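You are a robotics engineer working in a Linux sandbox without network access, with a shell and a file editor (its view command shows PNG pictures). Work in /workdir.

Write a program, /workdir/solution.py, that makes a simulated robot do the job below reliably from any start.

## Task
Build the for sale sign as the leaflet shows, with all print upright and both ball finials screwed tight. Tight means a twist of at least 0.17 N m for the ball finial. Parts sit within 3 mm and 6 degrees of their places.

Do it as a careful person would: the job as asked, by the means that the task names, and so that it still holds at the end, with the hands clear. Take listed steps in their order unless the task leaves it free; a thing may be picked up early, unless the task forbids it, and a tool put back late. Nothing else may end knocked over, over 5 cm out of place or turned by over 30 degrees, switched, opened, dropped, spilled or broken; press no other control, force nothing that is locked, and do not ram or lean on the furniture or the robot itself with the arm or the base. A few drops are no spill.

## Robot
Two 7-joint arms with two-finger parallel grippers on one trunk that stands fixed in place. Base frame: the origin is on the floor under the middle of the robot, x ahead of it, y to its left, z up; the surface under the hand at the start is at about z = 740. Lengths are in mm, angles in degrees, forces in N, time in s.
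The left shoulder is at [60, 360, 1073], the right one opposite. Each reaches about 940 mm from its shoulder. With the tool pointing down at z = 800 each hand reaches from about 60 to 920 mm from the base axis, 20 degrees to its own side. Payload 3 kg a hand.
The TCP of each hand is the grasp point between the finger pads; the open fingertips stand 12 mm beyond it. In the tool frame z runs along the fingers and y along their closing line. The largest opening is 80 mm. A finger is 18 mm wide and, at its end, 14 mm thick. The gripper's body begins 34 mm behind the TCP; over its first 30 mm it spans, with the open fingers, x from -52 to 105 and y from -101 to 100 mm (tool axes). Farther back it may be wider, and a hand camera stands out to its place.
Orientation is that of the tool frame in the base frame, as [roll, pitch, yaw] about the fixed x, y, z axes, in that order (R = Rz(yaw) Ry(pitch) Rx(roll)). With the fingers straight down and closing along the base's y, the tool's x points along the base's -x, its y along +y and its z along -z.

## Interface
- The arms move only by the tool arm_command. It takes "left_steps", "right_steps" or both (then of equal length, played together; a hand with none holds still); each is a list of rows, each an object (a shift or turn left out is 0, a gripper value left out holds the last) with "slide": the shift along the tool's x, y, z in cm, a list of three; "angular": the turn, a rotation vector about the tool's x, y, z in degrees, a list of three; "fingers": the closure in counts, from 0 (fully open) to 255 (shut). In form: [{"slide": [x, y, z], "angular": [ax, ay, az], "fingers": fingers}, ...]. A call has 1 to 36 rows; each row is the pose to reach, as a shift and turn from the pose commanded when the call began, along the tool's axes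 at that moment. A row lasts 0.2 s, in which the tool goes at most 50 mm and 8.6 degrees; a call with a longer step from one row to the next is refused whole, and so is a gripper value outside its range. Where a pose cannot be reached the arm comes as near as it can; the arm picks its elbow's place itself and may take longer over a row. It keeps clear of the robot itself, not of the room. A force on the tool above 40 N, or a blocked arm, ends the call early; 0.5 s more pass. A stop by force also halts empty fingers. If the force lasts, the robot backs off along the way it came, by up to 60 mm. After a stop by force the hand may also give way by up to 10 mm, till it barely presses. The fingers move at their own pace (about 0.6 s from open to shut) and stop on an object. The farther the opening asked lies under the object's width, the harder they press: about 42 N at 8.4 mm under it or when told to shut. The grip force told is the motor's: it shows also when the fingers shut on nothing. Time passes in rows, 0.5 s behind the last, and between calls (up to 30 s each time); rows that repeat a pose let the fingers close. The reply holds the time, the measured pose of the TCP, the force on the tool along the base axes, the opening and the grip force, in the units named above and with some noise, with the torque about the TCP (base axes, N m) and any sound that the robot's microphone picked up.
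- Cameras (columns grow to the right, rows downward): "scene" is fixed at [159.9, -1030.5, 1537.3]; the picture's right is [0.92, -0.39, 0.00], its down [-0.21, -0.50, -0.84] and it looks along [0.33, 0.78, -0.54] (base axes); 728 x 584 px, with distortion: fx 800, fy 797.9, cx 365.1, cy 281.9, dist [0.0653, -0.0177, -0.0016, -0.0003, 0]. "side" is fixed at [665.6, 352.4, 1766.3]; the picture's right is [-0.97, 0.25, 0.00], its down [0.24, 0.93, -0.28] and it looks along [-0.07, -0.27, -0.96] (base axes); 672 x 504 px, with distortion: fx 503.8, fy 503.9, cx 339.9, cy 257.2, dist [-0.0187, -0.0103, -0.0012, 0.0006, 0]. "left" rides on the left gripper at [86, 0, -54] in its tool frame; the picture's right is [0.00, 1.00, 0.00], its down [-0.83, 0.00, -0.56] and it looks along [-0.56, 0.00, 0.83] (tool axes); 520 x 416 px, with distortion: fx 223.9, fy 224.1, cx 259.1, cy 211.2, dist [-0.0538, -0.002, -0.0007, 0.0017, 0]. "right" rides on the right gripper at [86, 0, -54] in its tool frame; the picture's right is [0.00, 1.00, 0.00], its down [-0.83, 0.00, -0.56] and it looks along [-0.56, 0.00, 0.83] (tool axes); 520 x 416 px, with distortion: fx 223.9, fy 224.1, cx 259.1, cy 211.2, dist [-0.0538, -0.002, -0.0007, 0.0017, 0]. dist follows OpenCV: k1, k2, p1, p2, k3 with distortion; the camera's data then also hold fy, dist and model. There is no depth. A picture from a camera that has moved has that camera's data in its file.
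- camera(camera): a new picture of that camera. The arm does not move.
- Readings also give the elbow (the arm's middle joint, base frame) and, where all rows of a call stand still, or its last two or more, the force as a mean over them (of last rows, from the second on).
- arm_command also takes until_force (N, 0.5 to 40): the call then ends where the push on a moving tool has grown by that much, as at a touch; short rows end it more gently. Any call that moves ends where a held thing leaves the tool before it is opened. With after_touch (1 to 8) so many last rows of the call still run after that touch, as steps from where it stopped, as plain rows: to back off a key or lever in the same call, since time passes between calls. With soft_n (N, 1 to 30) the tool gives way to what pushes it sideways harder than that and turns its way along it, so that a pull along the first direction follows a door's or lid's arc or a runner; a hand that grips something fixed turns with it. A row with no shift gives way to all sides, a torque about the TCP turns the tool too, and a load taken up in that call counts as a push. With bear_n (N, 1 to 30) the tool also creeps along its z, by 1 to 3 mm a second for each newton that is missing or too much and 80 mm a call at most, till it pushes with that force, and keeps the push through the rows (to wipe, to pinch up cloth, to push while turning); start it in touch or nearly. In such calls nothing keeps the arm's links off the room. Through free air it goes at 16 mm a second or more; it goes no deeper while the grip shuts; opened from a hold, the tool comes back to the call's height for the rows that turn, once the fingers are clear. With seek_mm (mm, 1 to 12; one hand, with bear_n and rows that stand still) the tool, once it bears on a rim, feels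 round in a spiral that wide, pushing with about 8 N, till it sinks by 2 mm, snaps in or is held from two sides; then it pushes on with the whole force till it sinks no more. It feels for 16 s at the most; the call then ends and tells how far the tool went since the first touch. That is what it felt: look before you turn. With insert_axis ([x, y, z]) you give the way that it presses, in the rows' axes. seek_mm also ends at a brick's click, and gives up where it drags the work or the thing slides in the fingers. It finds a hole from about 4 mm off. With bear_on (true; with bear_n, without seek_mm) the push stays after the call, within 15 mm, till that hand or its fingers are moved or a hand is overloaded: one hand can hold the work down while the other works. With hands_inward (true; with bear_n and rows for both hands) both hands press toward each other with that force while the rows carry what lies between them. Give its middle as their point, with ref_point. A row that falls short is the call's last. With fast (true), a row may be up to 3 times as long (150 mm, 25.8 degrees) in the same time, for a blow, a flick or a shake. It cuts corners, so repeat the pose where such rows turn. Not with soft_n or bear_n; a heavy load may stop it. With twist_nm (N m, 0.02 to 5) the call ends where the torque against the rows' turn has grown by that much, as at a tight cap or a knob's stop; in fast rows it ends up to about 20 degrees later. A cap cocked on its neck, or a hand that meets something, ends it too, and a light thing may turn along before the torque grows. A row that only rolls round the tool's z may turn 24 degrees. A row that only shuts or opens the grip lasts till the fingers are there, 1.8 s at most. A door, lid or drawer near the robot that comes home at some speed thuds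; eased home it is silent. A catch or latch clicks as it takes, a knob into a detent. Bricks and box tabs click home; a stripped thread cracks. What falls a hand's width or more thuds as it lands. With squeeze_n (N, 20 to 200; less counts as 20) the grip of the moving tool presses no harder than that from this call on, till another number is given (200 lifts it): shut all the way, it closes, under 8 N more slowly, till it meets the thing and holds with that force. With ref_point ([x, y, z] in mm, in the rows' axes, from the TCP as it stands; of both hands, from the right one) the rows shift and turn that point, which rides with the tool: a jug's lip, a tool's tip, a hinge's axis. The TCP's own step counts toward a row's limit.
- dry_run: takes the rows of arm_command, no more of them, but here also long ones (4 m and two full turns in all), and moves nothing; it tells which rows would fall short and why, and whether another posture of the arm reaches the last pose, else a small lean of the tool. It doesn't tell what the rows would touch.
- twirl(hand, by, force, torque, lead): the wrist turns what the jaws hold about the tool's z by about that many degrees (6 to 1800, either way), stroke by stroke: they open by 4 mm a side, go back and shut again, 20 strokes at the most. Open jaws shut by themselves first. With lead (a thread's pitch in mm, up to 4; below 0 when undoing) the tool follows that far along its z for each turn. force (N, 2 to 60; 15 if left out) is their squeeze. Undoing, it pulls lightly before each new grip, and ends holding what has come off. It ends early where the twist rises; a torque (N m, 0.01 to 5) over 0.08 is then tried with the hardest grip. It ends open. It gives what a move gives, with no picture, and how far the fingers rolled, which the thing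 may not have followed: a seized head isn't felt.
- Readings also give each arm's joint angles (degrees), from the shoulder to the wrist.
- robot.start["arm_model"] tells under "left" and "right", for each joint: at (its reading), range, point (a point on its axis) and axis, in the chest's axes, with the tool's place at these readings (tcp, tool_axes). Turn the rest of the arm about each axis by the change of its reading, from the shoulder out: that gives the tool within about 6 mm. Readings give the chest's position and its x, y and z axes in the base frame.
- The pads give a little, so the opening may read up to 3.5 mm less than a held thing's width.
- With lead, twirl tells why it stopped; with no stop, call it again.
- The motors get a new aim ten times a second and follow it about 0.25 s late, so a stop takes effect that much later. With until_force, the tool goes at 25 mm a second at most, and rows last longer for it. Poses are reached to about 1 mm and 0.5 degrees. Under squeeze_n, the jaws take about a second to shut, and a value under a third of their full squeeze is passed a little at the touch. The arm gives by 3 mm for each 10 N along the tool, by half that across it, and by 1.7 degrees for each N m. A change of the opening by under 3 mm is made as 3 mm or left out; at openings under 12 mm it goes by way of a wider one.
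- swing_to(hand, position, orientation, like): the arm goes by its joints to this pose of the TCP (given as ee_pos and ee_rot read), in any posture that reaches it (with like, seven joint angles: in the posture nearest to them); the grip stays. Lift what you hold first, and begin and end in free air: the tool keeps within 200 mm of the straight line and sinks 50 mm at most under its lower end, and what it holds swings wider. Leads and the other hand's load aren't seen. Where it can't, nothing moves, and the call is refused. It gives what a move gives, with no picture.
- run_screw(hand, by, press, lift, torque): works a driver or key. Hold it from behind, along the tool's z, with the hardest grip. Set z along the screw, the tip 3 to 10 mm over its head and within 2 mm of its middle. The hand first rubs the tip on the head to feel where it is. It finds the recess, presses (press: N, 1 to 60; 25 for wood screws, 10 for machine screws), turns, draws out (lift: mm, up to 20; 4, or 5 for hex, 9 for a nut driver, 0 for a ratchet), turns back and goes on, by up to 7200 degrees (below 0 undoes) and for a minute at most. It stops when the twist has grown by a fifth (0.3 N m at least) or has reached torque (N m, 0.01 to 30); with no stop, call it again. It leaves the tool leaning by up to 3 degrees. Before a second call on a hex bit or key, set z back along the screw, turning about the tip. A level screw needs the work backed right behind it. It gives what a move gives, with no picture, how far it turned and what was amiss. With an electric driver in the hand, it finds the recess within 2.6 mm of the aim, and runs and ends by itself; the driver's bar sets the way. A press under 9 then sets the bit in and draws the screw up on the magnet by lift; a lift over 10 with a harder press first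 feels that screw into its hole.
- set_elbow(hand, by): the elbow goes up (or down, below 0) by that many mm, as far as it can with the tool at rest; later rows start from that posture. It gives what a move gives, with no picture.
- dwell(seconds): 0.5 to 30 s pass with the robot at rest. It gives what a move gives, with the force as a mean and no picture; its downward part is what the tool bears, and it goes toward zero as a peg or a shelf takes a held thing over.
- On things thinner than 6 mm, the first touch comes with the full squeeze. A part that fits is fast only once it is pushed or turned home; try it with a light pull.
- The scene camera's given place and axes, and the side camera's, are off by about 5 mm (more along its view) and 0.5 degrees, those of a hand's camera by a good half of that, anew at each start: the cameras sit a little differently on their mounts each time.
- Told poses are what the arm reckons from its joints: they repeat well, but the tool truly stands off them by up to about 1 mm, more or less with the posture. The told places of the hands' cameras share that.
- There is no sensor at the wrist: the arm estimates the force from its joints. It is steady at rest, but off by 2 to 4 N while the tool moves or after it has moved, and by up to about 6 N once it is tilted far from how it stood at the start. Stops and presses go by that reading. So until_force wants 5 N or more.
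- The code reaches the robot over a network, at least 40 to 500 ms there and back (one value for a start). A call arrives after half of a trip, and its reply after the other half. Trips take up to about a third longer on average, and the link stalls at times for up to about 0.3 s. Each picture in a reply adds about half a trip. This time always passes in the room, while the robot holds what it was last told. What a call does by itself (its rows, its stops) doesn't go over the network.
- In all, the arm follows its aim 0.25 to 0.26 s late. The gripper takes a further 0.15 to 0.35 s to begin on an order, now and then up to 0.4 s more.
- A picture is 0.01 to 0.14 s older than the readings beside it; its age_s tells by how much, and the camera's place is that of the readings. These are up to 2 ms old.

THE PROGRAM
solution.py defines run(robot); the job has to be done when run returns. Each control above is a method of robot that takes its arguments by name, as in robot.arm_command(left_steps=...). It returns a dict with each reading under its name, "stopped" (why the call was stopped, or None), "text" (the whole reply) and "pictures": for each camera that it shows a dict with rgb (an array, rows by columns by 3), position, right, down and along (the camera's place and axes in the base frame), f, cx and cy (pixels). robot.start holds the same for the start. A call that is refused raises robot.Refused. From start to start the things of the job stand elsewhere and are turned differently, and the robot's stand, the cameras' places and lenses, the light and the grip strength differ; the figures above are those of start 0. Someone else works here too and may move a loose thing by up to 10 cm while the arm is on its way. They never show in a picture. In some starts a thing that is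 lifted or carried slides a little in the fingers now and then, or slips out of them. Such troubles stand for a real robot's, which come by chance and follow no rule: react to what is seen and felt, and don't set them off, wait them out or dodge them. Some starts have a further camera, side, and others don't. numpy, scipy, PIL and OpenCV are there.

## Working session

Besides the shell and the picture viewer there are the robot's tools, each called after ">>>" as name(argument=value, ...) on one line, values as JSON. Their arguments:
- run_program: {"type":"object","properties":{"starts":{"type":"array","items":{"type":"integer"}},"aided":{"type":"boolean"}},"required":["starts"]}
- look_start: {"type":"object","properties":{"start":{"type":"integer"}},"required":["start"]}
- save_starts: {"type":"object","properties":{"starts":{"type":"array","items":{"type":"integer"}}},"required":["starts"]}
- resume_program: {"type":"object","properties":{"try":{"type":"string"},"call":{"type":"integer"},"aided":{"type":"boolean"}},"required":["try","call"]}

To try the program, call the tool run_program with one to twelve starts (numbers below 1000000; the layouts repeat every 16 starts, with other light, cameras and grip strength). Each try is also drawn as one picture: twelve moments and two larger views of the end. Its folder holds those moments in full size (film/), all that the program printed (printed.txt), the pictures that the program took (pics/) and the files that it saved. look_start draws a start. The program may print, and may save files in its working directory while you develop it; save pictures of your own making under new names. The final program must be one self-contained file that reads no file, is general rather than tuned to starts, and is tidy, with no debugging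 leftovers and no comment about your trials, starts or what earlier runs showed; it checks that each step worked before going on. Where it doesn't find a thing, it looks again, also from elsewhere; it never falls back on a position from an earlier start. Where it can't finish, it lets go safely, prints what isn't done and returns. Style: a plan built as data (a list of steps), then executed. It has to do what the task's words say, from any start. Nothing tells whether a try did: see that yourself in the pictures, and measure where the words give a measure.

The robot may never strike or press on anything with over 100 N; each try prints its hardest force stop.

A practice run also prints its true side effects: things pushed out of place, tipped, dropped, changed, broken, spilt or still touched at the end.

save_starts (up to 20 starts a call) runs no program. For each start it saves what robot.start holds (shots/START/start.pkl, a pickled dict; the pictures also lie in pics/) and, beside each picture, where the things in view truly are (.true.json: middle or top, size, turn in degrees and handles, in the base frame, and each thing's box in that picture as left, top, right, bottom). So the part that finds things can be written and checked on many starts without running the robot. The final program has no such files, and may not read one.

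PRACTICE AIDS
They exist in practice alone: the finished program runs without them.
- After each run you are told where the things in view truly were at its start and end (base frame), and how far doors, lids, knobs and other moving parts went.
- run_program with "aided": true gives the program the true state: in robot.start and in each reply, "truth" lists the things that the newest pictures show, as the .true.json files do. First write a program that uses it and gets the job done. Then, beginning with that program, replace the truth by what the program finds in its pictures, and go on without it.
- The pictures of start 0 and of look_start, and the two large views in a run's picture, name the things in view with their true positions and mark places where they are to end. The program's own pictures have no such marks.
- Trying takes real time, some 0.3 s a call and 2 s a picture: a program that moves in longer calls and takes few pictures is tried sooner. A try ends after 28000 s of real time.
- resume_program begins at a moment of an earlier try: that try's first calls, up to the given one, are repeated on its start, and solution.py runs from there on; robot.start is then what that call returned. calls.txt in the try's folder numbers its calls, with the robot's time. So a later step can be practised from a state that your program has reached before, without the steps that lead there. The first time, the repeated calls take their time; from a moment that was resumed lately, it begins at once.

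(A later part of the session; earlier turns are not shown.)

```bash
cd /workdir; export OMP_NUM_THREADS=1 OPENBLAS_NUM_THREADS=1; (timeout 1500 python3 dev/p1.py 0 2 4 6 8 10 12 14 > tmp/a.txt 2>&1 &) ; (timeout 1500 python3 dev/p1.py 1 3 5 7 9 11 13 15 > tmp/b.txt 2>&1 &); cat src/h_builder.py
```

```text
# ---------------------------------------------------------------- getting about and looking

PARK = (330, 600, TRANSIT)
ASIDE = (470, 360, TRANSIT)
# Poses for looking over the table, for the left arm: x, y, z, yaw and lean.
SURVEY = [(440, 420, 1110, 0, 0), (660, 430, 1110, 0, 0), (660, 170, 1110, 0, 0), (440, 100, 1110, 0, 0),
          (720, 110, 1100, 180, -25), (770, 380, 1100, 180, -25)]
SECOND_SURVEY = [(480, 300, 1080, 0, -30), (540, 20, 1080, 0, -30), (620, 60, 1080, 180, -10), (830, 240, 1090, 180, -35),
                 (620, 440, 1080, 180, -10)]


def points_of(kind, at):
    return carry(at @ kind.boxes[0], np.vstack([CORNERS, CORNERS / 2]))


class Crew:
    """The two arms, with what they hold and what they know. Takes them about and has them look."""

    def __init__(self, robot):
        self.robot, self.arms = robot, {side: Arm(robot, side) for side in ("left", "right")}
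        self.scene = Scene({side: inv(arm.at) @ told_pose(robot.start["pictures"][side]) for side, arm in self.arms.items()})
        self.planner = Planner({side: arm.chain for side, arm in self.arms.items()}, self.scene.things)
        self.tones = {}                 # how the table last looked to each camera
        self.lost = {}                  # the parts that have to be looked for, and where each was last
        self.held = self.hold = None    # the part in a hand, and the Choice with which it is held

    def holding(self):
        """The arm that holds a part; the part's pose is brought up to date."""
        if self.held:
            arm = self.arms[self.hold.side]
            self.held.pose = arm.at @ inv(self.hold.grip)
            return arm

    def lose(self, part):
        self.lost[part], part.pose, part.fitted, part.steps = part.pose, None, False, ()
        part.trust = min(part.trust, TRUSTED / 5)
        if part is self.held:
            self.held = self.hold = None

    def widest(self, part, tool, openings):
        """The first of these openings at which the fingers touch nothing."""
        gaps = clearance(tool @ hand_boxes(np.minimum(openings, 80))[:, :6], self.planner.obstacles(part)[1:])
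        return min(80, next((opening for opening, gap in zip(openings, gaps) if gap > 2), openings[-1]))

    def let_go(self):
        arm, part, width = self.holding(), self.held, self.hold.width
        self.held = self.hold = None
        arm.grip(self.widest(part, arm.at, width + np.array([14, 9, FINGER_ROOM])))
        arm.lift(50, until_force=20)

    # ---- getting about

    def rise(self, arm):
        """Takes a hand straight up out of the work."""
        if arm.aim[2, 3] > TRANSIT - 25:
            return
        other, way = self.arms[other_side(arm.side)], pose(np.linspace(0, TRANSIT - arm.at[2, 3], 6)[:, None, None] * UP) @ arm.boxes()
        if other.at[2, 3] > arm.at[2, 3] and not other.width and clearance(way, other.boxes(), 30.0).min() < 25:
            self.park(other)
        load = self.held.boxes() if arm is self.holding() else NO_BOXES
        height = max(self.planner.sky() - bounds(np.concatenate([arm.hand(), load]))[0][:, 2].min(), 0)
        hover = moved(arm.aim, height * UP)
        if len(load):
            snug = clearance(load[None], self.planner.obstacles(self.held)[1:])[0] < 0
            if not arm.lift(height if snug else min(height, 25), until_force=15):
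                part = self.held
                self.let_go()
                self.lose(part)
                raise Trouble(f"the {part.name} is caught")
        arm.follow(line(arm.aim, hover) + line(hover, self.planner.perches(arm.side, hover[None])[0]))

    def park(self, arm):
        """Takes an arm to its own side, with a part no farther than the table goes; tells whether it got there."""
        home = pose(arm.own(*(ASIDE if arm.width else PARK)), pointing(arm.own(0, 45, 0)[1]))
        if apart(arm.at, home)[0] < 20:
            return True
        self.rise(arm)
        return arm.swing(home) or arm.draw_back() and arm.swing(home)

    def use(self, side):
        """One arm, with the other out of its way."""
        arm, other = self.arms[side], self.arms[other_side(side)]
        if not (self.park(other) or self.park(arm) and self.park(other)):
            raise Hitch("the arms are in each other's way")
        return arm

    def travel(self, arm, reach):
        self.rise(arm)
        if not (arm.swing(reach.perch, reach.joints) or self.park(arm) and arm.swing(reach.perch, reach.joints)):
            self.planner.shunned.append(reach.tool)
            raise Hitch(f"the {arm.side} arm cannot swing to its place")

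    # ---- looking

    def look(self, arm):
        self.holding()
        picture = self.robot.camera(camera=arm.side)["pictures"][arm.side]
        blinds = np.concatenate([arm.hand()[:6], [arm.at @ PALM], self.arms[other_side(arm.side)].boxes()])
        view = View(picture, arm.side, arm.at, self.scene.mounts, blinds, self.scene.boxes(), self.tones.get(arm.side))
        self.tones[arm.side] = view.table_tone
        compare(self, arm, blinds)  #DEV
        return view

    def free_sides(self):
        return [side for side in ("right", "left") if not self.held or side != self.hold.side]

    def tour(self, stations):
        """Views from high over the table."""
        views = []
        for side in self.free_sides():
            arm = self.use(side)
            self.rise(arm)
            arm.grip(80)
            views += [self.look(arm) for x, y, z, yaw, lean in stations if arm.swing(pose(arm.own(x, y, z), pointing(yaw, lean)))]
        return views

    def visit(self, arm, lookout):
        """Takes an open hand to a lookout; tells whether it got there."""
        self.rise(arm)
        if arm.opening < 75:
            arm.grip(80)
        return arm.swing(lookout.perch, lookout.joints) and arm.follow(line(arm.aim, lookout.hover) + line(lookout.hover, lookout.tool, 25))

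    def circle(self, points, distance, *seen, sides=None):
        """Views of some points from above and from several sides. The things `seen` are those looked at."""
        blinds = self.scene.boxes(*seen)
        plans = [(side, list(itertools.islice(self.planner.lookouts(side, points, distance, 55, blinds), 3)))
                 for side in sides or self.free_sides()]
        views = []
        for side, lookouts in sorted(plans, key=lambda plan: sum(lookout.cost - 40 for lookout in plan[1])):
            if len(views) < 3:
                views += [self.look(self.arms[side]) for lookout in lookouts if self.visit(self.use(side), lookout)]
        return views

    def close_views(self, part, at):
        return self.circle(points_of(part.kind, at), 170 + part.kind.size.max() / 3, part)

    def survey(self):
        """Finds all things, and how the cameras sit on the hands."""
        scene = self.scene
        for stations in (SURVEY, SURVEY + SECOND_SURVEY, SURVEY + SECOND_SURVEY):
            for thing in scene.things:
                thing.pose = None
            views, missing = self.tour(stations), ["base"]
            if "base" not in scene.survey(views, "base", "leaflet"):
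                for side in self.arms:
                    views += self.circle(points_of(scene.base.kind, scene.base.pose), 380, scene.base, sides=[side])
                missing = scene.survey(views, "rack", "stand", *LOOSE) if scene.calibrate(views) else missing
            log('SURVEY missing',missing,{k:(m[:3,3].round(1),rotvec(m[:3,:3]).round(2).tolist()) for k,m in scene.mounts.items()})  #DEV
            if not missing:
                self.planner.clutter = clutter_in(views, scene.boxes())
                scene.note_backdrops(views)
                return
        raise Lost("not found: " + ", ".join(missing))

    def measure(self, part, rough):
        """Takes a close look at a part that is about at a pose; tells whether it is there."""
        scene, views = self.scene, self.close_views(part, rough)
        for step, seat in scene.seats(part):
            if misfit(part.kind, rough, seat)[0] < 25:
                if scene.seated(part, [view for view in views if scene.anchor(view, seat @ part.kind.boxes)], seat):
                    part.pose, part.fitted, part.steps = seat, True, (step,)
                    return True
        last = self.lost.get(part, rough)
        part.pose = scene.identify(part, views, rough, last) if views else None
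        if part.pose is None:
            return False
        if part.holder and not np.less(misfit(part.kind, part.pose, last), (8, 10)).all():
            part.holder = None
        return True

    def expect(self, part, rough):
        """Finds a part again that has just been moved to about a pose."""
        if not self.measure(part, rough):
            part.pose = rough
            self.lose(part)
            raise Trouble(f"the {part.name} has not stayed where it was put")

    def take_stock(self):
        """Looks over the table anew, and hunts for the parts that are not where they were."""
        scene, views, unseen = self.scene, [], {}
        for stations in (SURVEY, SECOND_SURVEY, SURVEY):
            views = views[-12:] + self.tour(stations)
            holders = [holder for holder in scene.named("base", "rack", "stand") if len(scene.group(holder)) > 1]
            followed = all([scene.follow(holder, views) for holder in holders])
            for part in scene.parts():
                if part is not self.held and not scene.shows(part, views) and not scene.shows(part, self.close_views(part, part.pose)):
                    unseen[part] = vars(part).copy()
                    self.lose(part)
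            for part, last in list(self.lost.items()):
                below = [seat for _, seat in scene.seats(part) if np.linalg.norm((seat - last)[:2, 3]) < 70]
                if any(self.measure(part, rough) for rough in below + scene.traces(part, views, last)):
                    del self.lost[part]
            for part in [part for part in self.lost if part in unseen and scene.screened(part, self.lost[part])]:
                vars(part).update(unseen[part])
                del self.lost[part]
            if followed and not self.lost:
                return
        if self.lost:
            raise Lost("not found: " + ", ".join(part.name for part in self.lost))

    def watch(self, later, dip):
        """Has the free hand watch the held part, which is going to move to a pose. Returns the arms that see it."""
        arm, part = self.holding(), self.held
        observer = self.arms[other_side(arm.side)]
        there = later @ self.hold.grip
        postures = arm.chain.solve(there[None], arm.joints[None])[0][0], arm.joints
        busy = np.concatenate([link_boxes(arm.chain, joints) for joints in postures]
                              + [between(there, moved(arm.at, 60 * UP), share) @ hand_boxes(60) for share in (0, 0.3, 0.6, 1)])
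        points = points_of(part.kind, part.pose @ pose((0, 0, -8), np.diag((1, 1, min(1, 70 / part.kind.size[2])))))
        blinds = np.concatenate([self.scene.boxes(part, *self.scene.named("rod")), arm.boxes()])
        for distance in 150 + part.kind.size.max() / 2.5, 330:
            lookouts = self.planner.lookouts(observer.side, points, distance, dip + distance // 300 * 15, blinds, busy, arm.at[:3, 1])
            for lookout in itertools.islice(lookouts, 4):
                log('   lookout',round(lookout.cost,1),carry(inv(arm.at),carry(lookout.tool,LENS)))  #DEV
                if self.visit(observer, lookout):
                    return [observer, arm]
        self.park(observer)
        return [arm]

    def gauge(self, watchers, at_sign=False):
        """Measures how the held part sits between the fingers."""
        arm, part, before = self.holding(), self.held, self.hold.grip
        views = [self.look(watcher) for watcher in watchers]
        if at_sign and not self.scene.align(views, part.boxes()):
            self.planner.shunned += [watcher.at for watcher in watchers]
            raise Trouble("the sign is not where it was")
        match = self.scene.in_hand(part, views, arm.at, self.hold.width)
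        if match.score() < SEEN:
            self.planner.shunned += [watcher.at for watcher in watchers]
            raise Trouble(f"the {part.name} is not seen between the fingers")
        d = inv(arm.at) @ match.pose @ self.hold.grip  #DEV
        log('   gauge',d[:3,3],rotvec(d[:3,:3]),'s',round(match.score(),2),round(match.agreement,2),round(match.support,2))  #DEV
        part.pose = self.scene.righted(part, views, match.pose)
        self.hold = self.hold._replace(grip=inv(part.pose) @ arm.at)
        if max(apart(before, self.hold.grip)) > 7:
            raise Hitch(f"the {part.name} does not sit between the fingers as it was taken")

    def confirm(self, part, place, views):
        """Makes sure that a part sits at a place of the sign; if the views leave a doubt, by a close look."""
        scene = self.scene
        part.pose = scene.base.pose @ place
        if scene.seated(part, views, part.pose):
            return True
        views = [view for view in self.close_views(part, part.pose) if scene.anchor(view, part.boxes())]
        return scene.seated(part, views, part.pose)


# ---------------------------------------------------------------- doing the work

SNUG, TIGHT = 0.12, 0.18    # N m
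MOST_TROUBLES = 8       # in one step of the plan
MOST_MOVES = 24
# Where to try for a hole, off the place at which it is seen: along the part, across it, and its two ends across in opposite ways.
NUDGES = [(0, 0, 0), (0, 0, 0), (0, 0.7, 0), (0, -0.7, 0), (0.7, 0, 0), (-0.7, 0, 0), (0, 0, 0.65), (0, 0, -0.65),
          (0.6, 0.7, 0), (-0.6, -0.7, 0), (0.6, -0.7, 0), (-0.6, 0.7, 0), (0, 1.3, 0), (0, -1.3, 0), (1.4, 0, 0), (-1.4, 0, 0)]


def nudges(kind):
    return [flat(x, y, 0, 0 if kind.round else min(np.degrees(2 * ends / kind.size[0]), 2)) for x, y, ends in NUDGES]


class Builder(Crew):
    """Carries out the plan, looking before and after each move of a part."""

    def __init__(self, robot):
        super().__init__(robot)
        self.site = None        # where the base still has to go
        self.awkward = []       # parts that are to be set within easy reach as soon as that can be done

    # ---- picking and placing

    def take(self, part, choice):
        """Picks a part up."""
        arm, reach = self.use(choice.side), choice.reach
        log('TAKE',part.name,choice.side,round(choice.cost),'w',choice.width,choice.grip[:3,3],'z',choice.grip[:3,2],'tilt',round(np.degrees(np.arccos(-reach.tool[2,2].clip(-1,1)))))  #DEV
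        self.travel(arm, reach)
        self.planner.shunned.append(reach.tool)
        way = unit(UP - reach.tool[2, 1] * reach.tool[:3, 1])
        above = moved(reach.tool, 60 * way)
        arm.grip(self.widest(part, above, [80, 60, 40, choice.width + 8]))
        views = [self.look(arm)]
        arm.go(max(reach.hover, moved(above, 20 * UP), key=lambda at: at[2, 3]))
        arm.ease_to(above)
        shift = self.scene.sighted(part, views + [self.look(arm)], reach.tool)
< truncated lines 288-406 >
...(left,1),'height',round(height,1))  #DEV
            if left < 2.2:
                return True
            if step.feel:
                arm.seek()
            else:
                arm.go(self.above(place @ nudge, height + left + 1.5), 1.5, until_force=10)
        return False

    def insert(self, reach, step):
        """Puts the held part into its seat and lets go of it."""
        part, arm, place = self.held, self.holding(), inv(self.scene.base.pose) @ reach.part
        watchers = self.present(reach, step.depth + 14)
        self.gauge(watchers, True)
        self.headroom(place, step)
        arm.ease_to(self.above(place, step.depth + 7))
        self.gauge(watchers, True)
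        if not (self.enter(place, step, watchers) and self.sink(place, step)):
            self.planner.shunned.append(reach.tool)
            raise Trouble(f"the {part.name} does not go in")
        self.let_go()
        part.pose = self.scene.base.pose @ place
        views = [self.look(watcher) for watcher in watchers]
        self.scene.align(views, part.boxes())
        self.park(watchers[0])
        if not self.confirm(part, place, views):
            self.lose(part)
            raise Trouble(f"the {part.name} does not sit in its seat")
        part.fitted, part.steps = True, (step,)

    # ---- getting at parts that cannot be picked as they lie

    def pull(self, choice, shift):
        """Pinches what lies between the widely opened fingers, slides it and lets go."""
        arm, reach, opening = self.use(choice.side), choice.reach, choice.width + FINGER_ROOM
        log('PULL',shift)  #DEV
        self.travel(arm, reach)
        arm.go(reach.hover, opening=opening)
        arm.ease_to(moved(reach.tool, 20 * UP))
        if arm.go(reach.tool, 3, until_force=8):
            arm.grip(0)
            arm.go(moved(reach.tool, shift), 6, until_force=12)
            arm.grip(opening)
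        arm.lift(30, 10)

    def fetch(self, part, choice, shift):
        """Slides a lying round part nearer."""
        self.pull(choice, shift)
        self.expect(part, moved(part.pose, shift))

    def tow(self, part, choice, shift):
        """Slides the rack or the stand nearer in which a part is kept."""
        self.pull(choice, shift)
        shift_along(self.scene.things, part.holder, moved(part.holder.pose, shift))
        self.take_stock()

    def touch_down(self, arm, choice, tool):
        """Brings the fingertips down till they touch what lies under a pose; tells whether they do so about there."""
        self.planner.shunned.append(choice.reach.tool)
        arm.go(choice.reach.hover, opening=choice.width + FINGER_ROOM)
        arm.ease_to(moved(tool, 12 * UP))
        return not arm.lift(-20, 1.5, until_force=5.5) and arm.at[2, 3] < tool[2, 3] + 7

    def drag(self, part, choice, slide):
        """Slides a lying part by bearing on it with the fingertips."""
        arm, start = self.use(choice.side), choice.reach.tool
        motion = slid(part, slide.shift * (1, 1, 0), slide.angle) @ inv(part.pose)
        log('DRAG',part.name,choice.side,round(choice.cost),part.middle(),slide.shift,round(slide.angle),'tilt',round(np.degrees(np.arccos(-start[2,2].clip(-1,1)))))  #DEV
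        self.travel(arm, choice.reach)
        if self.touch_down(arm, choice, start):
            arm.follow([arm.aim] * 2 + line(arm.aim, motion @ arm.aim, 3), bear_n=8, insert_axis=(-arm.aim[2, :3]).tolist())
        short = (motion @ start - arm.at)[:3, 3] * (1, 1, 0)
        arm.lift(30, 10)
        self.expect(part, slid(part, slide.shift - short, slide.angle))

    def tip_up(self, board, wall, choice):
        """Stands a flat board up against a side of the base."""
        arm, base = self.use(choice.side), self.scene.base
        log('TIP',choice.side,round(choice.cost))  #DEV
        self.travel(arm, choice.reach)
        arm.go(choice.reach.hover, opening=80)
        wall, rot = inv(base.pose) @ wall, choice.reach.tool[:3, :3]
        if not self.scene.align([self.look(arm)], board.boxes()):
            raise Trouble("the base is not where it was")
        wall = base.pose @ wall
        path = pose(tipping(board, wall)[:, :3, 3], rot)
        if self.touch_down(arm, choice, path[0]):
            path[:, 2, 3] += arm.at[2, 3] + 0.6 - path[0, 2, 3]
            arm.follow(line(arm.aim, path[1], 4) + list(path[2:]))
        arm.lift(8, 2)
        arm.lift(30, 10)
        upright = spun(90 * wall[:3, 1]) @ board.pose[:3, :3]
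        self.expect(board, board.kind.resting(upright, *(path[-1, :2, 3] + 14 * wall[:2, 0])))

    def coax(self, part):
        """Does one thing toward getting a part where it can be picked, if anything can be done; tells whether it did."""
        planner = self.planner
        means = [(planner.fetch, self.fetch), (planner.wall_by, self.tip_up), (planner.drag, self.drag)]
        if part.holder:
            means = [(planner.tow, self.tow)] if planner.ease(part) > AWKWARD else []
        for plan, act in means:
            if way := plan(part):
                act(part, *way)
                return True
        return False

    # ---- making room

    def clear(self, part):
        """Brings an awkward part nearer or to the open table, if it can be got at now; tells whether it did."""
        planner = self.planner
        at, keep_free = (planner.base.pose, NO_BOXES) if self.site is None else (self.site, planner.sweep(self.site))
        bearable = AWKWARD if self.site is None and planner.spare("post") else 3 * AWKWARD
        starts = [start for start in planner.choices(part, [site_of(part)]) if start.reach.cost < bearable]
        ways = list(planner.relays(part, starts, *planner.outlook(part, at), keep_free, 2 * REGRIP_COST)) if starts else []
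        if ways:
            start, move = min(ways, key=lambda way: way[0].cost + way[1].cost)
            self.take(part, start)
            self.set_down(move.reach)
            self.awkward.remove(part)
            return True
        pull = planner.fetch(part)
        if pull and pull[0].cost < 30:
            self.fetch(part, *pull)
            return True
        return self.site is None and not planner.spare("post") and planner.ease(part) == np.inf and self.coax(part)

    def haul(self):
        """Slides the base to its site by the two rods."""
        base, arms, hauls = self.scene.base, list(self.arms.values()), self.planner.hauls(self.site)
        if not hauls:
            self.site = None
            return
        log('HAUL')  #DEV
        for arm in arms:
            self.park(arm)
        for arm in arms:
            self.travel(arm, hauls[arm.side])
        grips = [inv(base.pose) @ hauls[arm.side].tool for arm in arms]
        if not self.scene.align([self.look(arm) for arm in arms], base.boxes()):
            raise Trouble("the base is not where it was")
        start, shares = base.pose, np.linspace(0, 1, 37)[1:]
        together(arms, [[between(arm.aim, hauls[arm.side].hover, share) for share in shares[3::4]] for arm in arms], 40)
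        if together(arms, [[between(arm.aim, start @ grip, share) for share in shares[2::3]] for arm, grip in zip(arms, grips)]):
            for arm in arms:
                arm.grip(0)
        for stage in shares.reshape(-1, 4):
            if not all(arm.pinches(8) for arm in arms):
                break
            together(arms, [[between(start, self.site, share) @ grip for share in stage] for grip in grips])
            at = between(*(arm.at @ inv(grip) for arm, grip in zip(arms, grips)), 0.5)
            shift_along(self.scene.things, base, flat(*at[:2, 3], TABLE, yaw_of(at)))
        for arm in arms:
            arm.grip(40)
        together(arms, [[moved(arm.aim, 150 * share * UP) for share in shares[3::4]] for arm in arms])
        if not self.scene.follow(base, self.circle(points_of(base.kind, base.pose), 380, *self.planner.sign())):
            raise Trouble("the base is not where it was slid")
        if np.less(apart(base.pose, self.site), (10, 4)).all():
            self.site = None

    def review(self):
        """Notes which loose parts lie in the base's way or will be hemmed in."""
        planner = self.planner
        self.awkward = planner.hemmed_in(planner.base.pose if self.site is None else self.site)
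        if self.site is not None:
            self.awkward += [part for part in planner.loose() if part not in self.awkward
                             and clearance(part.boxes()[None], planner.sweep(self.site), 20.0)[0] < 15]
        log('AWKWARD',[p.name for p in self.awkward])  #DEV

    def make_room(self, step):
        """Does one thing that makes room for the steps to come, if any is due; tells whether it did."""
        if self.held:
            if self.held.name == step.part and self.site is None:
                return False
            self.put_away()
            return True
        self.awkward = [part for part in self.awkward if not part.fitted and (part.name != step.part or self.site is not None)]
        if any(self.clear(part) for part in list(self.awkward)):
            return True
        if self.site is not None:
            self.haul()
            return True
        return False

    def put_away(self):
        move = self.planner.put_away(self.held, self.hold)
        if not move:
            raise Lost(f"there is no place for the {self.held.name}")
        self.set_down(move.reach)

    # ---- the steps of the plan

    def fit(self, step):
        """Takes a part one stage nearer to its seat."""
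        planner, seat = self.planner, self.planner.seat(step)
        if not self.held:
            routes = [(part, choice) for part in planner.spare(step.part) if (choice := planner.route(part, seat))]
            if routes:
                return self.take(*min(routes, key=lambda route: route[1].cost))
            if any(self.coax(part) for part in planner.spare(step.part)):
                return
            self.lose(planner.spare(step.part)[0])
            raise Trouble(f"no arm has a way to bring the {step.part}")
        self.holding()
        move = planner.onward(self.held, self.hold, seat)
        log('MOVE',move and (move.goal,round(move.cost),round(np.degrees(np.arccos(-move.reach.tool[2,2].clip(-1,1)))),move.taker and (move.taker.grip[:3,3],move.taker.grip[:3,2],move.taker.width)))  #DEV
        if not move:
            self.put_away()
        elif move.goal == "seat":
            self.insert(move.reach, step)
        elif move.goal == "hand":
            self.hand_over(move.reach, move.taker)
        else:
            self.set_down(move.reach)

    def screw(self, step):
        """Turns a finial down its rod till it is tight."""
        part = next(thing for thing in self.scene.things if PLAN[PLAN.index(step) - 1] in thing.steps)
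        side, reach = self.planner.upright_reach(part, part.pose, 14)
        arm, set_on = self.use(side), part.pose
        self.travel(arm, reach)
        arm.go(reach.hover, opening=45)
        arm.ease_to(reach.tool)
        snug = any(arm.twirl(1800, SNUG) for _ in range(6) if arm.at[2, 3] > reach.tool[2, 3] - 14)
        log('   screwed',snug,(arm.at-reach.tool)[:3,3])  #DEV
        if snug:
            if not any(arm.twirl(120, TIGHT) for _ in range(3)):
                print(f"The fingers slip on the {part.name} before its twist is felt to reach {TIGHT} N m.")
            for _ in range(2):
                arm.wring(pose(arm.at[:3, 3], reach.tool[:3, :3]))
        arm.grip(45)
        arm.lift(45, 10)
        if not (snug and self.confirm(part, pose(step.seat), [])):
            part.pose = set_on
            raise Trouble(f"the {part.name} does not go down its rod")
        part.steps += (step,)

    def inspect(self):
        """Looks the finished sign over; a part that has not stayed in its seat is to be fitted anew."""
        base = self.scene.base
        views = self.circle(carry(base.pose, frame(300, 100, 60)), 330, *self.planner.sign())
        views = [view for view in views if self.scene.anchor(view, base.boxes())]
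        for part in self.scene.parts():
            if not self.confirm(part, inv(base.pose) @ part.pose, views):
                self.lose(part)
        if self.lost:
            raise Trouble("a part has not stayed in its seat")

    def advance(self, step):
        if step is None:
            self.inspect()
        elif isinstance(step, Screw):
            self.screw(step)
        elif not self.make_room(step):
            self.fit(step)

    def recover(self):
        """Gets the hands out of the work after a surprise, and learns anew how things stand."""
        for _ in range(3):
            try:
                arm = self.holding()
                if arm and not arm.width:
                    self.lose(self.held)
                for arm in sorted(self.arms.values(), key=lambda arm: bool(arm.width)):
                    self.park(arm)
                self.take_stock()
                return self.review()
            except Trouble as trouble:
                log('TROUBLE again',trouble)  #DEV
        raise Lost("the table cannot be looked over")

    def build(self):
        """Works through the plan, and last of all looks the sign over."""
        self.survey()
        site = Siting(self.planner).best()
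        self.site = None if site is self.scene.base.pose else site
        log('SITE',(site-self.scene.base.pose)[:2,3],wrapped(yaw_of(site)-yaw_of(self.scene.base.pose)))  #DEV
        self.review()
        moves, troubles, reason = Counter(), Counter(), "a step makes no headway"
        while True:
            step = next(iter(pending(self.scene.things)), None)
            moves[step] += 1
            try:
                self.advance(step)
                if step is None:
                    return
            except Hitch as hitch:
                log('HITCH',hitch)  #DEV
                reason = hitch
            except Trouble as trouble:
                log('TROUBLE',trouble)  #DEV
                reason = trouble
                troubles[step] += 1
                self.recover()
            if troubles[step] > MOST_TROUBLES or moves[step] > MOST_MOVES:
                raise Lost(str(reason))

    def finish(self):
        """Lays down what is still held and takes the hands away."""
        for _ in range(4):
            with contextlib.suppress(Trouble, Lost):
                if self.held and self.holding().width:
                    self.put_away()
        for arm in self.arms.values():
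            with contextlib.suppress(Trouble):
                self.park(arm)


def run(robot):
    robot = Spy(robot)  #DEV
    builder = Builder(robot)
    robot.builder = builder  #DEV
    try:
        builder.build()
    except (Trouble, Lost) as reason:
        left = [f"{type(step).__name__.lower()} {step.part}" for step in pending(builder.scene.things)]
        print(f"Stopped: {reason}. Not done: {', '.join(left) or 'the last check'}.")
    builder.finish()
```

```bash
cd /workdir; sleep 560; cat tmp/a.txt tmp/b.txt | cut -c1-700
```

```text
0 site[17s] |holde r3 table0/8 |post r1 seat0t0/4 |post r1 seat0t0/4 |strip l47 hand12/1 seat9t7/5 |panel l0 seat0t0/6 |rail r1 seat0t0/4 |finia r7[7s] seat2t52/8 scrl0 |finia r39[7s] hand4/6 seat3t60/10 scrr0 |plate l0 seat0t0/7 |orang l3 seat0t0/11 |teal  l6 seat2t45/7 |green l1 seat0t15/14 |holde r5 seat2t37/6 |pack r7 seat3t37/5 |pen r0 seat0t0/9 67 307 MB
2 site[14s] |post r1 seat0t0/4 |post r1 seat0t0/4 |strip l47 hand12/1 seat9t7/5 |panel l0 seat0t0/6 |rail l1 seat0t0/4 |finia r8[8s] seat2t45/8 scrr0 |finia l36[7s] hand4/6 seat3t59/8 scrl0 |plate l0 seat0t0/6 |orang l3 seat0t0/10 |teal  l6 seat2t45/7 |green l1 seat0t15/10 |holde r5 seat2t37/6 |pack l42 table0/6 |pack r7 seat3t45/6 |pen r0 seat0t7/7 69 310 MB
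4 site[32s] |HAUL [0. 0.] 15 True |post r1 seat0t0/5 |post r1 seat0t0/5 |strip l47 hand12/1 seat9t7/6 |panel l0 seat0t0/3 |rail r1 seat0t0/4 |finia r7 seat3t60/8 scrl0 |finia r7 seat2t45/8 scrl0 |plate l0 seat0t0/5 |orang l3 seat0t0/8 |teal  l6 seat2t45/11 |green l0 seat0t15/9 |holde r18 seat6t52/4 |pack r9 seat5t45/4 |pen r0 seat0t0/8 71 310 MB
6 site[71s] |HAUL [-60.   0.] 0 True |post r1 seat1t22/5 |post r1 seat0t14/5 |strip l47 hand12/1 seat9t7/4 |panel l0 seat0t0/5 |rail r1 seat0t0/4 |finia r36[14s] hand4/5 seat3t59/10 scrl0 |finia l36[9s] hand4/6[6s] seat3t59/7 scrr0 |plate l0 seat0t0/6 |orang l5 seat3t7/11 |teal  l12 seat7t37/11 |green r0 seat0t15/17 |holde l6 seat2t37/6 |pack r32 table0/9 |pack l7 seat2t37/5 |pen r32 hand4/2 seat3t60/6 149 310 MB
8 site[15s] |post r1 seat0t0/5 |post r3 seat1t37/3 |strip l47 hand12/1 seat9t7/3 |panel l0 seat0t0/6 |rail l1 seat0t0/4 |finia r9 seat3t60/6 scrr0 |finia r11 seat4t60/7 scrl0 |plate l0 seat0t0/7 |orang l3 seat0t14/11 |teal  l5 seat2t45/7 |green l0 seat0t15/14 |holde l5 seat2t37/8 |pack r15 seat2t45/4 |pen r0 seat0t0/9 48 314 MB
10 site[39s] |rail r1 table0/3 |HAUL [-120.   30.] 0 True |FETCH finial |finia r6[11s] table0/11 |post r1 seat0t7/4 |post r1 seat0t14/5 |strip l49 hand12/3 seat7t29/10 |panel l15 seat1t29/3 |rail r1 seat0t0/5 |finia l7[8s] seat3t52/8 scrr0 |finia r37[8s] hand4/6 seat3t60/8 scrl0 |plate l0 seat0t0/7 |orang l3 seat0t0/11 |teal  l6 seat2t45/9 |green l1 seat0t15/10 |holde r8 seat3t52/6 |pack r15 seat3t37/6 |pen r0 seat0t7/10 106 333 MB
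1 site[51s] |holde r0 table0/7 |HAUL [-90. -60.] 0 True |finia r11 table0/12 |post r1 seat0t0/5 |post r1 seat0t0/4 |strip l47 hand12/1 seat9t7/5 |panel l1 seat0t15/4 |rail r1 seat0t0/7 |finia l7[7s] seat2t45/8 scrr0 |finia l38[7s] hand4/7 seat3t60/7 scrl0 |plate l1 seat0t15/5 |orang l3 seat0t0/10 |teal  l6 seat2t45/7 |green l0 seat0t15/12 |holde r5 seat2t37/7 |pack r8 seat2t45/7 |pen r0 seat0t7/10 108 302 MB
3 site[16s] |post r1 seat0t7/3 |post r1 seat0t7/3 |strip l47 hand12/1 seat9t7/4 |panel l0 seat0t0/4 |rail r3 seat0t0/4 |finia r7 seat3t60/12 scrr0 |finia r8 seat3t60/10 scrr0 |plate l0 seat0t0/7 |orang l3 seat0t7/10 |teal  l37[7s] hand4/3 seat2t45/5 |green r1 seat0t22/8 |holde r5 seat2t37/5 |pack r7 seat3t45/5 |pen r0 seat0t0/7 64 302 MB
5 site[45s] |HAUL [-90.   0.] 15 True |post r1 seat0t14/4 |post r1 seat1t22/4 |strip l47 hand12/1 seat9t7/5 |panel l0 seat0t7/5 |rail l1 seat0t0/4 |finia r7 seat2t45/8 scrl0 |finia r7 seat3t60/7 scrr0 |plate l0 seat0t0/5 |orang r3 seat0t14/15 |teal  r10 seat3t37/14 |green r6 seat4t15/11 |holde l11 seat6t29/5 |pack r32 table0/10 |pack l7 seat3t45/7 |pen r1 seat0t15/5 78 304 MB
7 site[13s] |post r1 seat0t0/5 |post r1 seat0t0/5 |FETCH finial |finia r9 table2/10 |strip l47 hand12/1 seat9t7/5 |panel l0 seat0t7/4 |rail r1 seat0t0/7 |finia l7 seat2t45/8 scrr0 |finia r7 seat2t45/8 scrl0 |plate l0 seat0t7/5 |orang l4 seat0t0/10 |teal  l6 seat2t45/7 |green l0 seat0t15/11 |holde r7 seat2t29/7 |pack r7 seat2t37/6 |pen r0 seat0t7/10 50 309 MB
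9 site[14s] |post r1 seat0t0/4 |post r1 seat0t0/4 |strip l47 hand12/1 seat9t7/5 |panel l0 seat0t0/5 |rail l1 seat0t0/4 |finia r7 seat2t45/9 scrr0 |finia r19 seat3t60/8 scrr0 |plate r0 seat0t0/8 |orang l3 seat0t0/10 |teal  l6 seat2t45/8 |green r0 seat0t15/11 |holde r6 seat2t37/6 |pack r7 seat3t45/6 |pen r0 seat0t7/9 46 311 MB
11 site[16s] |pack r0 table0/9 |post r1 seat0t0/4 |post r1 seat0t0/6 |strip l47 hand12/1 seat9t7/5 |panel r0 seat0t0/5 |rail r2 seat0t7/6 |finia r7 seat3t60/7 scrr0 |finia l13 seat3t60/7 scrr0 |plate r0 seat0t0/6 |orang l3 seat0t7/11 |teal  l6 seat3t45/7 |green r0 seat0t15/10 |holde r5 seat2t37/6 |pack r7 seat3t45/5 |pen r0 seat0t0/8 51 312 MB
13 site[40s] |HAUL [  0. -60.] 0 True |post r1 seat0t0/5 |post r1 seat0t0/7 |strip l47 hand12/1 seat9t7/6 |panel r0 seat0t0/6 |rail r1 seat0t0/7 |finia r7[9s] seat2t45/8 scrl0 |finia l34[8s] hand3/6 seat0t0/11 scrr0 |plate r0 seat0t0/9 |orang r8 seat4t7/10 |teal  r59[6s] hand31/6 hand6/5 seat3t37/16 |green r1 seat1t22/11 |holde l31 table0/7 |holde l6 seat2t45/9 |pack l8 seat3t45/9 |pen r1 seat0t15/6 108 313 MB
15 site[14s] |post r1 seat0t0/5 |post r1 seat0t0/5 |strip l47 hand12/1 seat9t7/5 |panel l15 seat1t29/4 |rail r1 seat0t0/7 |finia r7 seat3t60/8 scrr0 |finia r13 seat4t60/6 scrl0 |plate l1 seat0t15/6 |orang l3 seat0t0/10 |teal  l6 seat2t45/7 |green l0 seat0t15/10 |holde r5 seat2t37/7 |pack r7 seat2t37/6 |pen r0 seat0t0/9 45 313 MB
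```

```bash
cd /workdir; sleep 150; tail -n 2 tmp/a.txt | cut -c1-700; cat src/a_head.py; cat src/g_arm.py
```

```text
12 site[41s] |HAUL [-30. -60.] 30 True |post r1 seat0t0/5 |post r1 seat0t0/5 |strip l47[7s] hand12/1 seat9t7/3 |panel l0 seat0t0/4 |rail l1 seat0t0/4 |finia r7 seat2t52/9 scrl0 |finia l8 seat2t45/8 scrr0 |plate l0 seat0t0/6 |orang r3 seat0t0/9 |teal  l6 seat2t45/9 |green l1 seat0t15/11 |holde r31 table0/5 |holde l5 seat2t37/14 |pack r8 seat4t45/4 |pen r0 seat0t0/6 86 333 MB
14 site[14s] |finia r11 table1/13 |post r1 seat0t0/5 |post r1 seat0t0/5 |strip l47 hand12/1 seat9t7/5 |panel l1 seat1t22/4 |rail r1 seat0t0/7 |finia l7[7s] seat2t45/7 scrr0 |finia r36[7s] hand2/6 seat0t7/10 scrr0 |plate r1 seat0t15/6 |orang l3 seat0t7/12 |teal  l5 seat2t45/7 |green l1 seat0t7/11 |holde r6 seat2t37/6 |pack r7 seat3t45/4 |pen r0 seat0t0/10 65 333 MB
"""Builds the for sale sign of the leaflet with two arms and their hand cameras.

Lengths are in mm and angles in degrees. A pose is a 4 x 4 matrix.
"""
import contextlib
import copy
import functools
import itertools
from collections import Counter, namedtuple

import cv2
import numpy as np
from scipy import ndimage
from scipy.spatial.transform import Rotation

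UP = np.array([0.0, 0.0, 1.0])
TABLE = 740.0


class Trouble(Exception):
    """A step did not work out."""


class Hitch(Trouble):
    """A way has to be planned anew, though nothing on the table has changed."""


class Lost(Exception):
    """The work cannot go on."""


# ---------------------------------------------------------------- poses

def turn(axis, angle):
    """Rotation matrices about x, y or z for an angle or an array of angles."""
    angle = np.radians(angle)
    k = "xyz".index(axis)
    i, j = (k + 1) % 3, (k + 2) % 3
    rot = np.zeros(np.shape(angle) + (3, 3))
    rot[..., k, k] = 1
    rot[..., i, i] = rot[..., j, j] = np.cos(angle)
    rot[..., j, i] = np.sin(angle)
    rot[..., i, j] = -np.sin(angle)
    return rot


def pose(at=(0, 0, 0), rot=np.eye(3)):
    at = np.asarray(at, float)
    out = np.zeros(np.broadcast_shapes(at.shape[:-1], rot.shape[:-2]) + (4, 4))
    out[..., :3, :3], out[..., :3, 3], out[..., 3, 3] = rot, at, 1
    return out


def flat(x, y, z, yaw=0.0):
    return pose((x, y, z), turn("z", yaw))


def moved(frame, shift):
    return pose(shift) @ frame


def carry(frame, points):
    return np.asarray(points, float) @ frame[:3, :3].T + frame[:3, 3]


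def rotvec(rot):
    return Rotation.from_matrix(rot).as_rotvec(degrees=True)


def spun(vector):
    return Rotation.from_rotvec(vector, degrees=True).as_matrix()


def yaw_of(frame):
    return np.degrees(np.arctan2(frame[1, 0], frame[0, 0]))


def wrapped(angle):
    return (angle + 180.0) % 360.0 - 180.0


def unit(vector):
    return vector / np.maximum(np.linalg.norm(vector, axis=-1, keepdims=True), 1e-9)


def between(a, b, part):
    """The pose that lies this part of the way from a to b."""
    rot = a[:3, :3] @ spun(part * rotvec(a[:3, :3].T @ b[:3, :3]))
    return pose(a[:3, 3] + part * (b[:3, 3] - a[:3, 3]), rot)


def apart(a, b):
    """Distance and angle between two poses."""
    return np.linalg.norm(a[:3, 3] - b[:3, 3]), np.linalg.norm(rotvec(a[:3, :3].T @ b[:3, :3]))


def alike(poses, other):
    """Which poses are much the same as another."""
    close = np.linalg.norm(poses[..., :3, 3] - other[:3, 3], axis=-1) < 9
    return close & ((poses[..., :3, :3] * other[:3, :3]).sum((-2, -1)) > 2.9)


def pointing(yaw, lean=0.0):
    """Tool pointing down, camera looking along yaw, the fingers leaning that way by lean."""
    return turn("z", yaw) @ turn("y", 180.0 - np.asarray(lean, float))


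inv = np.linalg.inv




# ---------------------------------------------------------------- the arms

THREAD = 1.25           # mm a turn


def counts(opening):
    return int(round(255 * (1 - opening / 80)))


def line(start, end, step=40.0):
    """Poses from start to end, no more than step apart."""
    length, angle = apart(start, end)
    rows = int(max(length / step, angle / min(8, step))) + 1
    return [between(start, end, row / rows) for row in range(1, rows + 1)]


class Arm:
    """One arm with its last readings. `aim` is the pose that it was told to hold."""

    def __init__(self, robot, side):
        self.robot, self.side, self.chain = robot, side, Chain(robot.start, side)
        self.width = None       # of the part in its fingers
        self.note(robot.start)

    def note(self, reply, path=None):
        """Takes in the reply to a move along a path; tells whether the hand got to its end."""
        rot = Rotation.from_euler("xyz", reply[self.side + "_ee_rot"], degrees=True)
        self.at, self.stopped = pose(reply[self.side + "_ee_pos"], rot.as_matrix()), reply["stopped"]
        self.joints, self.opening = np.array(reply[self.side + "_joint angles"]), reply[self.side + "_opening"]
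        arrived = bool(path) and not self.stopped and max(apart(path[-1], self.at)) < 4
        if path and "on the row's line" in reply["text"]:
            passed = np.array([at for a, b in zip([self.aim] + path, path) for at in [a] + line(a, b, 0.2)])
            self.aim = passed[np.linalg.norm(passed[:, :3, 3] - self.at[:3, 3], axis=1).argmin()]
        else:
            self.aim = path[-1] if arrived else self.at
        if self.width and ("left the tool" in reply["text"] or not self.pinches(self.width)):
            self.width = None
            raise Trouble(f"the part has slipped out of the {self.side} hand")
        return arrived

    def pinches(self, width):
        return max(width - 3.6, 1.5) < self.opening < width + 2

    def rows(self, path, opening=None):
        fingers = {} if opening is None else {"fingers": counts(opening)}
        return [{"slide": (step[:3, 3] / 10).round(4).tolist(), "angular": rotvec(step[:3, :3]).round(4).tolist(), **fingers}
                for step in inv(self.aim) @ np.array(path)]

    def follow(self, path, opening=None, **options):
        """Moves along the poses; tells whether it got to the last."""
        return all(self.note(self.robot.arm_command(**{self.side + "_steps": self.rows(piece, opening)}, **options), piece)
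                   for piece in (path[first:first + 36] for first in range(0, len(path), 36)))

    def go(self, target, step=40.0, **options):
        return self.follow(line(self.aim, target, step), **options)

    def lift(self, height, step=40.0, **options):
        return self.go(moved(self.aim, height * UP), step, **options)

    def ease_to(self, target):
        """Goes to a pose among the things, gently enough to stop at a touch."""
        if not self.go(target, until_force=14):
            raise Trouble(f"the {self.side} hand is stopped on its way")

    def land(self, target, run_up=6.0):
        """Comes down on a pose exactly, allowing for what the arm stands off its aim on such a way."""
        aim = target
        for _ in range(3):
            above = moved(aim, run_up * UP)
            if not self.follow(line(self.aim, above, 5) + line(above, aim, 2), until_force=8):
                return
            error = target @ inv(self.at)
            if np.linalg.norm((target - self.at)[:2, 3]) < 0.3 and apart(target, self.at)[1] < 0.2:
                return
            aim = error @ aim

    def seek(self):
        """Feels round for a hole under the held part."""
        rows = self.rows([self.aim] * 2)
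        self.note(self.robot.arm_command(**{self.side + "_steps": rows}, bear_n=8, seek_mm=2.5,
                                         insert_axis=(-self.aim[2, :3]).tolist()))

    def twirl(self, by, torque):
        """Screws down what lies between the fingers; tells whether its twist has risen to a torque."""
        reply = self.robot.twirl(hand=self.side, by=by, force=20, torque=torque, lead=THREAD)
        self.note(reply)
        return "rose to the torque" in reply["text"]

    def wring(self, start):
        """Gives a screwed-down part a last brisk stroke from a pose. The pads slip on it before the thread takes harm."""
        self.go(start, opening=45)
        self.follow([self.aim], 0, squeeze_n=30)
        self.follow([self.aim @ flat(0, 0, 0, angle) for angle in (23, 46, 69, 92)])
        self.follow([self.aim], 45, squeeze_n=200)

    def grip(self, opening):
        self.width = None
        self.follow([self.aim], opening)

    def swing(self, target, joints=None, splits=3):
        """Goes to a pose high above the table by the joints, if need be in several stages."""
        joints = self.chain.solve(target[None])[0][0] if joints is None else joints
        angles = Rotation.from_matrix(target[:3, :3]).as_euler("xyz", degrees=True)
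        try:
            return self.note(self.robot.swing_to(hand=self.side, position=target[:3, 3].tolist(),
                                                 orientation=angles.tolist(), like=joints.tolist()), [target])
        except self.robot.Refused:
            half = (self.joints + joints) / 2
            stage = self.chain.frames(half)[3]
            stage[2, 3] = max(stage[2, 3], TRANSIT)
            return splits > 0 and self.swing(stage, half, splits - 1) and self.swing(target, joints, splits - 1)

    def draw_back(self):
        """Goes straight toward its own side for a stretch; tells whether it got anywhere."""
        start, way = self.at, (np.array(self.own(420, 400, 0)) - self.at[:3, 3]) * (1, 1, 0)
        self.go(moved(self.aim, unit(way) * min(np.linalg.norm(way), 220)))
        return apart(start, self.at)[0] > 20

    def hand(self):
        return self.at @ hand_boxes(self.opening)

    def boxes(self):
        return np.concatenate([self.hand(), link_boxes(self.chain, self.joints)])

    def own(self, x, y, z):
        """A place on this arm's side of the table."""
        return x, y * np.sign(self.chain.shoulder[1]), z


def together(arms, paths, opening=None, **options):
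    """Moves both arms at once along paths of equal length; tells whether they got to the ends."""
    reply = arms[0].robot.arm_command(**{arm.side + "_steps": arm.rows(path, opening) for arm, path in zip(arms, paths)}, **options)
    return all([arm.note(reply, path) for arm, path in zip(arms, paths)])
```

```bash
cd /workdir; sed -n 286,410p src/h_builder.py; cat dev/hook.py | head -80
```

```text
        arm.ease_to(above)
        shift = self.scene.sighted(part, views + [self.look(arm)], reach.tool)
        if shift is None:
            self.lose(part)
            raise Trouble(f"the {part.name} is not where it was")
        tool = shift @ reach.tool
        arm.grip(self.widest(part, tool, choice.width + np.array([24, 16, 10, FINGER_ROOM])))
        arm.ease_to(moved(tool, 20 * way))
        skimming = np.ptp(carry(inv(tool) @ part.boxes()[0], CORNERS)[:, 2]) < 9
        arm.go(moved(tool, -3 * skimming * way), 3, until_force=6 if skimming else 8)
        grasped = (arm.at - tool)[:3, 3] @ way < 2.5
        if grasped:
            arm.grip(0)
            grasped = arm.pinches(choice.width)
        if not grasped:
            arm.grip(self.widest(part, tool, choice.width + np.array([16, 10, FINGER_ROOM])))
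            arm.go(moved(arm.aim, 40 * way), until_force=20)
            self.lose(part)
            raise Trouble(f"the fingers have missed the {part.name}")
        self.planner.shunned.pop()
        part.grips.append(choice.grip)
        arm.width, part.holder = choice.width, None
        self.held, self.hold = part, choice._replace(cost=0.0, grip=choice.grip @ pose((inv(tool) @ arm.at)[:3, 3] * (1, 0, 1)))
        self.rise(arm)

    def present(self, reach, height):
        """Brings the held part to a height over its place, with the other hand watching. Returns the arms that see it."""
        arm = self.use(self.hold.side)
        self.travel(arm, reach)
        over = moved(reach.part, height * UP) @ self.hold.grip
        high, later = max(moved(reach.hover, 25 * UP), over, key=lambda at: at[2, 3]), reach.tool @ inv(self.hold.grip)
        arm.go(high)
        if not arm.go(over, until_force=10):
            arm.lift(25)
        watchers = self.watch(later, 30)
        if watchers == [arm]:
            arm.go(moved(high, 30 * UP), until_force=10)
            watchers = self.watch(later, 20)
        return watchers

    def set_down(self, reach):
        """Sets the held part on the table."""
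        part, arm = self.held, self.holding()
        self.gauge(self.present(reach, 25))
        arm.ease_to(moved(reach.part, 10 * UP) @ self.hold.grip)
        arm.lift(-16, 2, until_force=5)
        self.let_go()
        self.expect(part, reach.part)

    def hand_over(self, reach, choice):
        """Gives the held part to the other hand."""
        part, giver, taker = self.held, self.use(self.hold.side), self.arms[choice.side]
        self.travel(giver, reach)
        self.gauge(self.watch(reach.part, 15))
        tool = part.pose @ choice.grip
        if room_between(self.hold, [choice])[0] < 0.5 or apart(tool, choice.reach.tool)[1] > 15:
            return
        back = tool @ pose((0, 0, -STAND_OFF))
        self.travel(taker, choice.reach._replace(perch=back, tool=reach.tool))
        self.planner.shunned.append(reach.tool)
        taker.grip(min(choice.width + 14, 80))
        taker.go(tool @ pose((0, 0, -70)), 20)
        grasped = taker.go(tool, until_force=8)
        if grasped:
            taker.grip(0)
        if not (grasped and taker.pinches(choice.width)):
            taker.grip(min(choice.width + 14, 80))
            taker.go(back, 15)
            raise Trouble(f"the {taker.side} hand has missed the {part.name}")
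        self.planner.shunned.pop()
        width, self.hold, taker.width = self.hold.width, choice._replace(cost=0.0), choice.width
        giver.grip(min(width + 14, 80))
        giver.go(giver.aim @ pose((0, 0, -60)), until_force=14)
        giver.go(giver.aim @ pose((0, 0, 60 - STAND_OFF)), 20)
        taker.follow([taker.aim])

    def above(self, place, height):
        """The tool's pose at which the held part is at some height over a place of the sign."""
        return moved(self.scene.base.pose @ place, height * UP) @ self.hold.grip

    def headroom(self, place, step):
        """How far above its place the hand has to let go of the held part."""
        site = Site((self.scene.base.pose @ place)[None], np.zeros(1), step.slide)
        cost, tools = self.planner.hand_room(self.held, grips_in([self.hold]), site, -1.5)
        if np.isinf(cost + self.planner.stretch(self.hold.side, tools)).all():
            raise Hitch(f"the hand cannot take the {step.part} to its seat")
        return (tools[0, 0] - self.above(place, 0))[2, 3]

    def enter(self, place, step, watchers):
        """Gets the foot of the held part into the mouth of its seat; tells whether that worked."""
        arm, part = self.holding(), self.held

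        def inside():
            foot = carry(inv(self.scene.base.pose @ place) @ part.pose, frame(*part.kind.size[:2], 0))
            log('   poke',nudge[:2,3],round(yaw_of(nudge),1),'foot',foot.mean(0)-(0,0,step.depth),round(foot[:,2].max()-step.depth,1))  #DEV
            return foot[:, 2].max() < step.depth - 1.6
        for nudge in nudges(part.kind):
            self.headroom(place, step)
            arm.land(self.above(place @ nudge, step.depth + 2.5))
            arm.lift(-7.5, 1.2, until_force=5)
            self.holding()
            if step.feel and not inside():
                arm.seek()
            self.gauge(watchers, True)
            if inside():
                return True
            poked = arm.at
            caught = not arm.lift(7, 2, until_force=12)
            if caught:
                return arm.go(poked, 2)
        return False

    def sink(self, place, step):
        """Lowers the held part from the mouth as far as the hand can follow; tells whether that worked."""
        arm, height = self.holding(), self.headroom(place, step)
        end = self.above(place, height)[2, 3]
        for nudge in nudges(self.held.kind)[1:9]:
            if arm.at[2, 3] < end + 12 or arm.lift(end + 8 - arm.at[2, 3], until_force=7):
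                arm.lift(end - arm.at[2, 3] - 3 * (height < 0.1), 2, until_force=6)
            left = arm.at[2, 3] - end
            log('   sink','left',round(left,1),'height',round(height,1))  #DEV
            if left < 2.2:
                return True
            if step.feel:
                arm.seek()


# ================= dev hook
import pickle as _pk, time as _tm
np.set_printoptions(suppress=True,linewidth=220,precision=1)
_LOG=open('log.txt','w')
def log(*a): print(*a,file=_LOG,flush=True)
NAMES={'sign base':'base','phone strip':'strip','for sale panel':'panel','open house plate':'plate','green feature tile':'green tile','teal feature tile':'teal tile','orange feature tile':'orange tile','grooved post':'post','top rail':'rail','card holder':'holder','business card pack':'pack','desk pen':'pen','ball finial':'finial','slotted panel holder':'rack','post holder':'stand'}
_SAID={}
def compare(b,arm,blinds):
    s=b.robot;out=[]
    s.pic.update(ver=2,belief=[(t.name,t.pose,t.fitted,t is b.held) for t in b.scene.things],mounts=dict(b.scene.mounts),grip=b.hold and b.hold.grip,blinds=blinds,tone=b.tones[arm.side],tools={k:a.at for k,a in b.arms.items()},steps=[t.steps and PLAN.index(t.steps[0]) for t in b.scene.things]);_pk.dump(s.pic,s.f);s.f.flush()
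    for t in s.truth or []:
        mine=[m for m in b.scene.named(NAMES.get(t['name'])) if m.pose is not None]
        if not mine: continue
        c=np.array(t['centre']);m=min(mine,key=lambda m:np.linalg.norm(m.middle()-c));d=c-m.middle()+15.5*m.pose[:3,2]*(m.name=='pen')
        if m.name=='base': d[2]=0
        dt=t['tilt']-np.degrees(np.arccos(m.pose[2,2].clip(-1,1)))
        dy=0 if m.kind.round else (t['yaw']-yaw_of(m.pose)+90)%180-90
        if m is b.held: out.append(f'HELD {m.name} tool{d@arm.at[:3,:3]} dz {d[2]:.1f} dtilt {dt:.0f} dyaw {dy:.1f}')
        elif np.linalg.norm(np.r_[d,dt/2,dy/2]-_SAID.get(id(m),0))>2.3:
            _SAID[id(m)]=np.r_[d,dt/2,dy/2];out.append(f'TRUE {m.name} {d} dtilt {dt:.0f} dyaw {dy:.0f}')
    log(f'  #{s.n} camera {arm.side}',*out)
class Spy:
    def __init__(s,robot): s.r=robot;s.start=robot.start;s.Refused=robot.Refused;s.n=0;s.last=robot.start;s.f=open('pics.pkl','wb');s.resumed()
    def resumed(s):
        if not all(k in s.start.get('pictures',{}) for k in('left','right')):
            s.start=s.last={**s.start,'pictures':{k:s.r.camera(camera=k)['pictures'][k] for k in('left','right','scene')}}
    def __getattr__(s,name):
        def call(**kw):
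            try: r=getattr(s.r,name)(**kw)
            except s.Refused as e: log('  REFUSED',name,str(e)[:300]);raise
            s.n+=1
            if name=='camera':
                c=dict(r['pictures'][kw['camera']]);c.update(side=kw['camera'],n=s.n,truth=r.get('truth'),last={k:v for k,v in s.last.items() if k.startswith(('left_','right_','time'))})
                s.truth=r.get('truth');s.pic=c;return r
            if name=='dry_run': return r
            s.last=r
            skip=('left_','right_','chest','time','left joints','right joints','stops so far','truth')
            txt=' | '.join(l[:200] for l in r['text'].split('\n') if l and not l.startswith(skip)).replace("the force on the tool changed by as much as was asked; the commanded pose now lies on the row's line, as far along as the tool got",'TOUCH')
            for side in [kw['hand']] if 'hand' in kw else [k[:-6] for k in kw if k.endswith('_steps')] or ['left','right']:
                opt={k:v for k,v in kw.items() if k not in('hand','position','orientation','like','insert_axis') and not k.endswith('_steps')}
                st=kw.get(side+'_steps',[])
                if st and 'fingers' in st[-1]: opt['f']=round(80-st[-1]['fingers']/255*80)
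                log(f'  #{s.n} {r["time"]:.0f}s {name[:5]} {side[0]} n{len(st)}',r[side+'_ee_pos'],'F',r[side+'_wrist_force'],'o',r[side+'_opening'],f'g{r[side+"_gripper_force"]:.0f}'*(r[side+'_gripper_force']>3),opt or '',txt)
            return r
        return call
```

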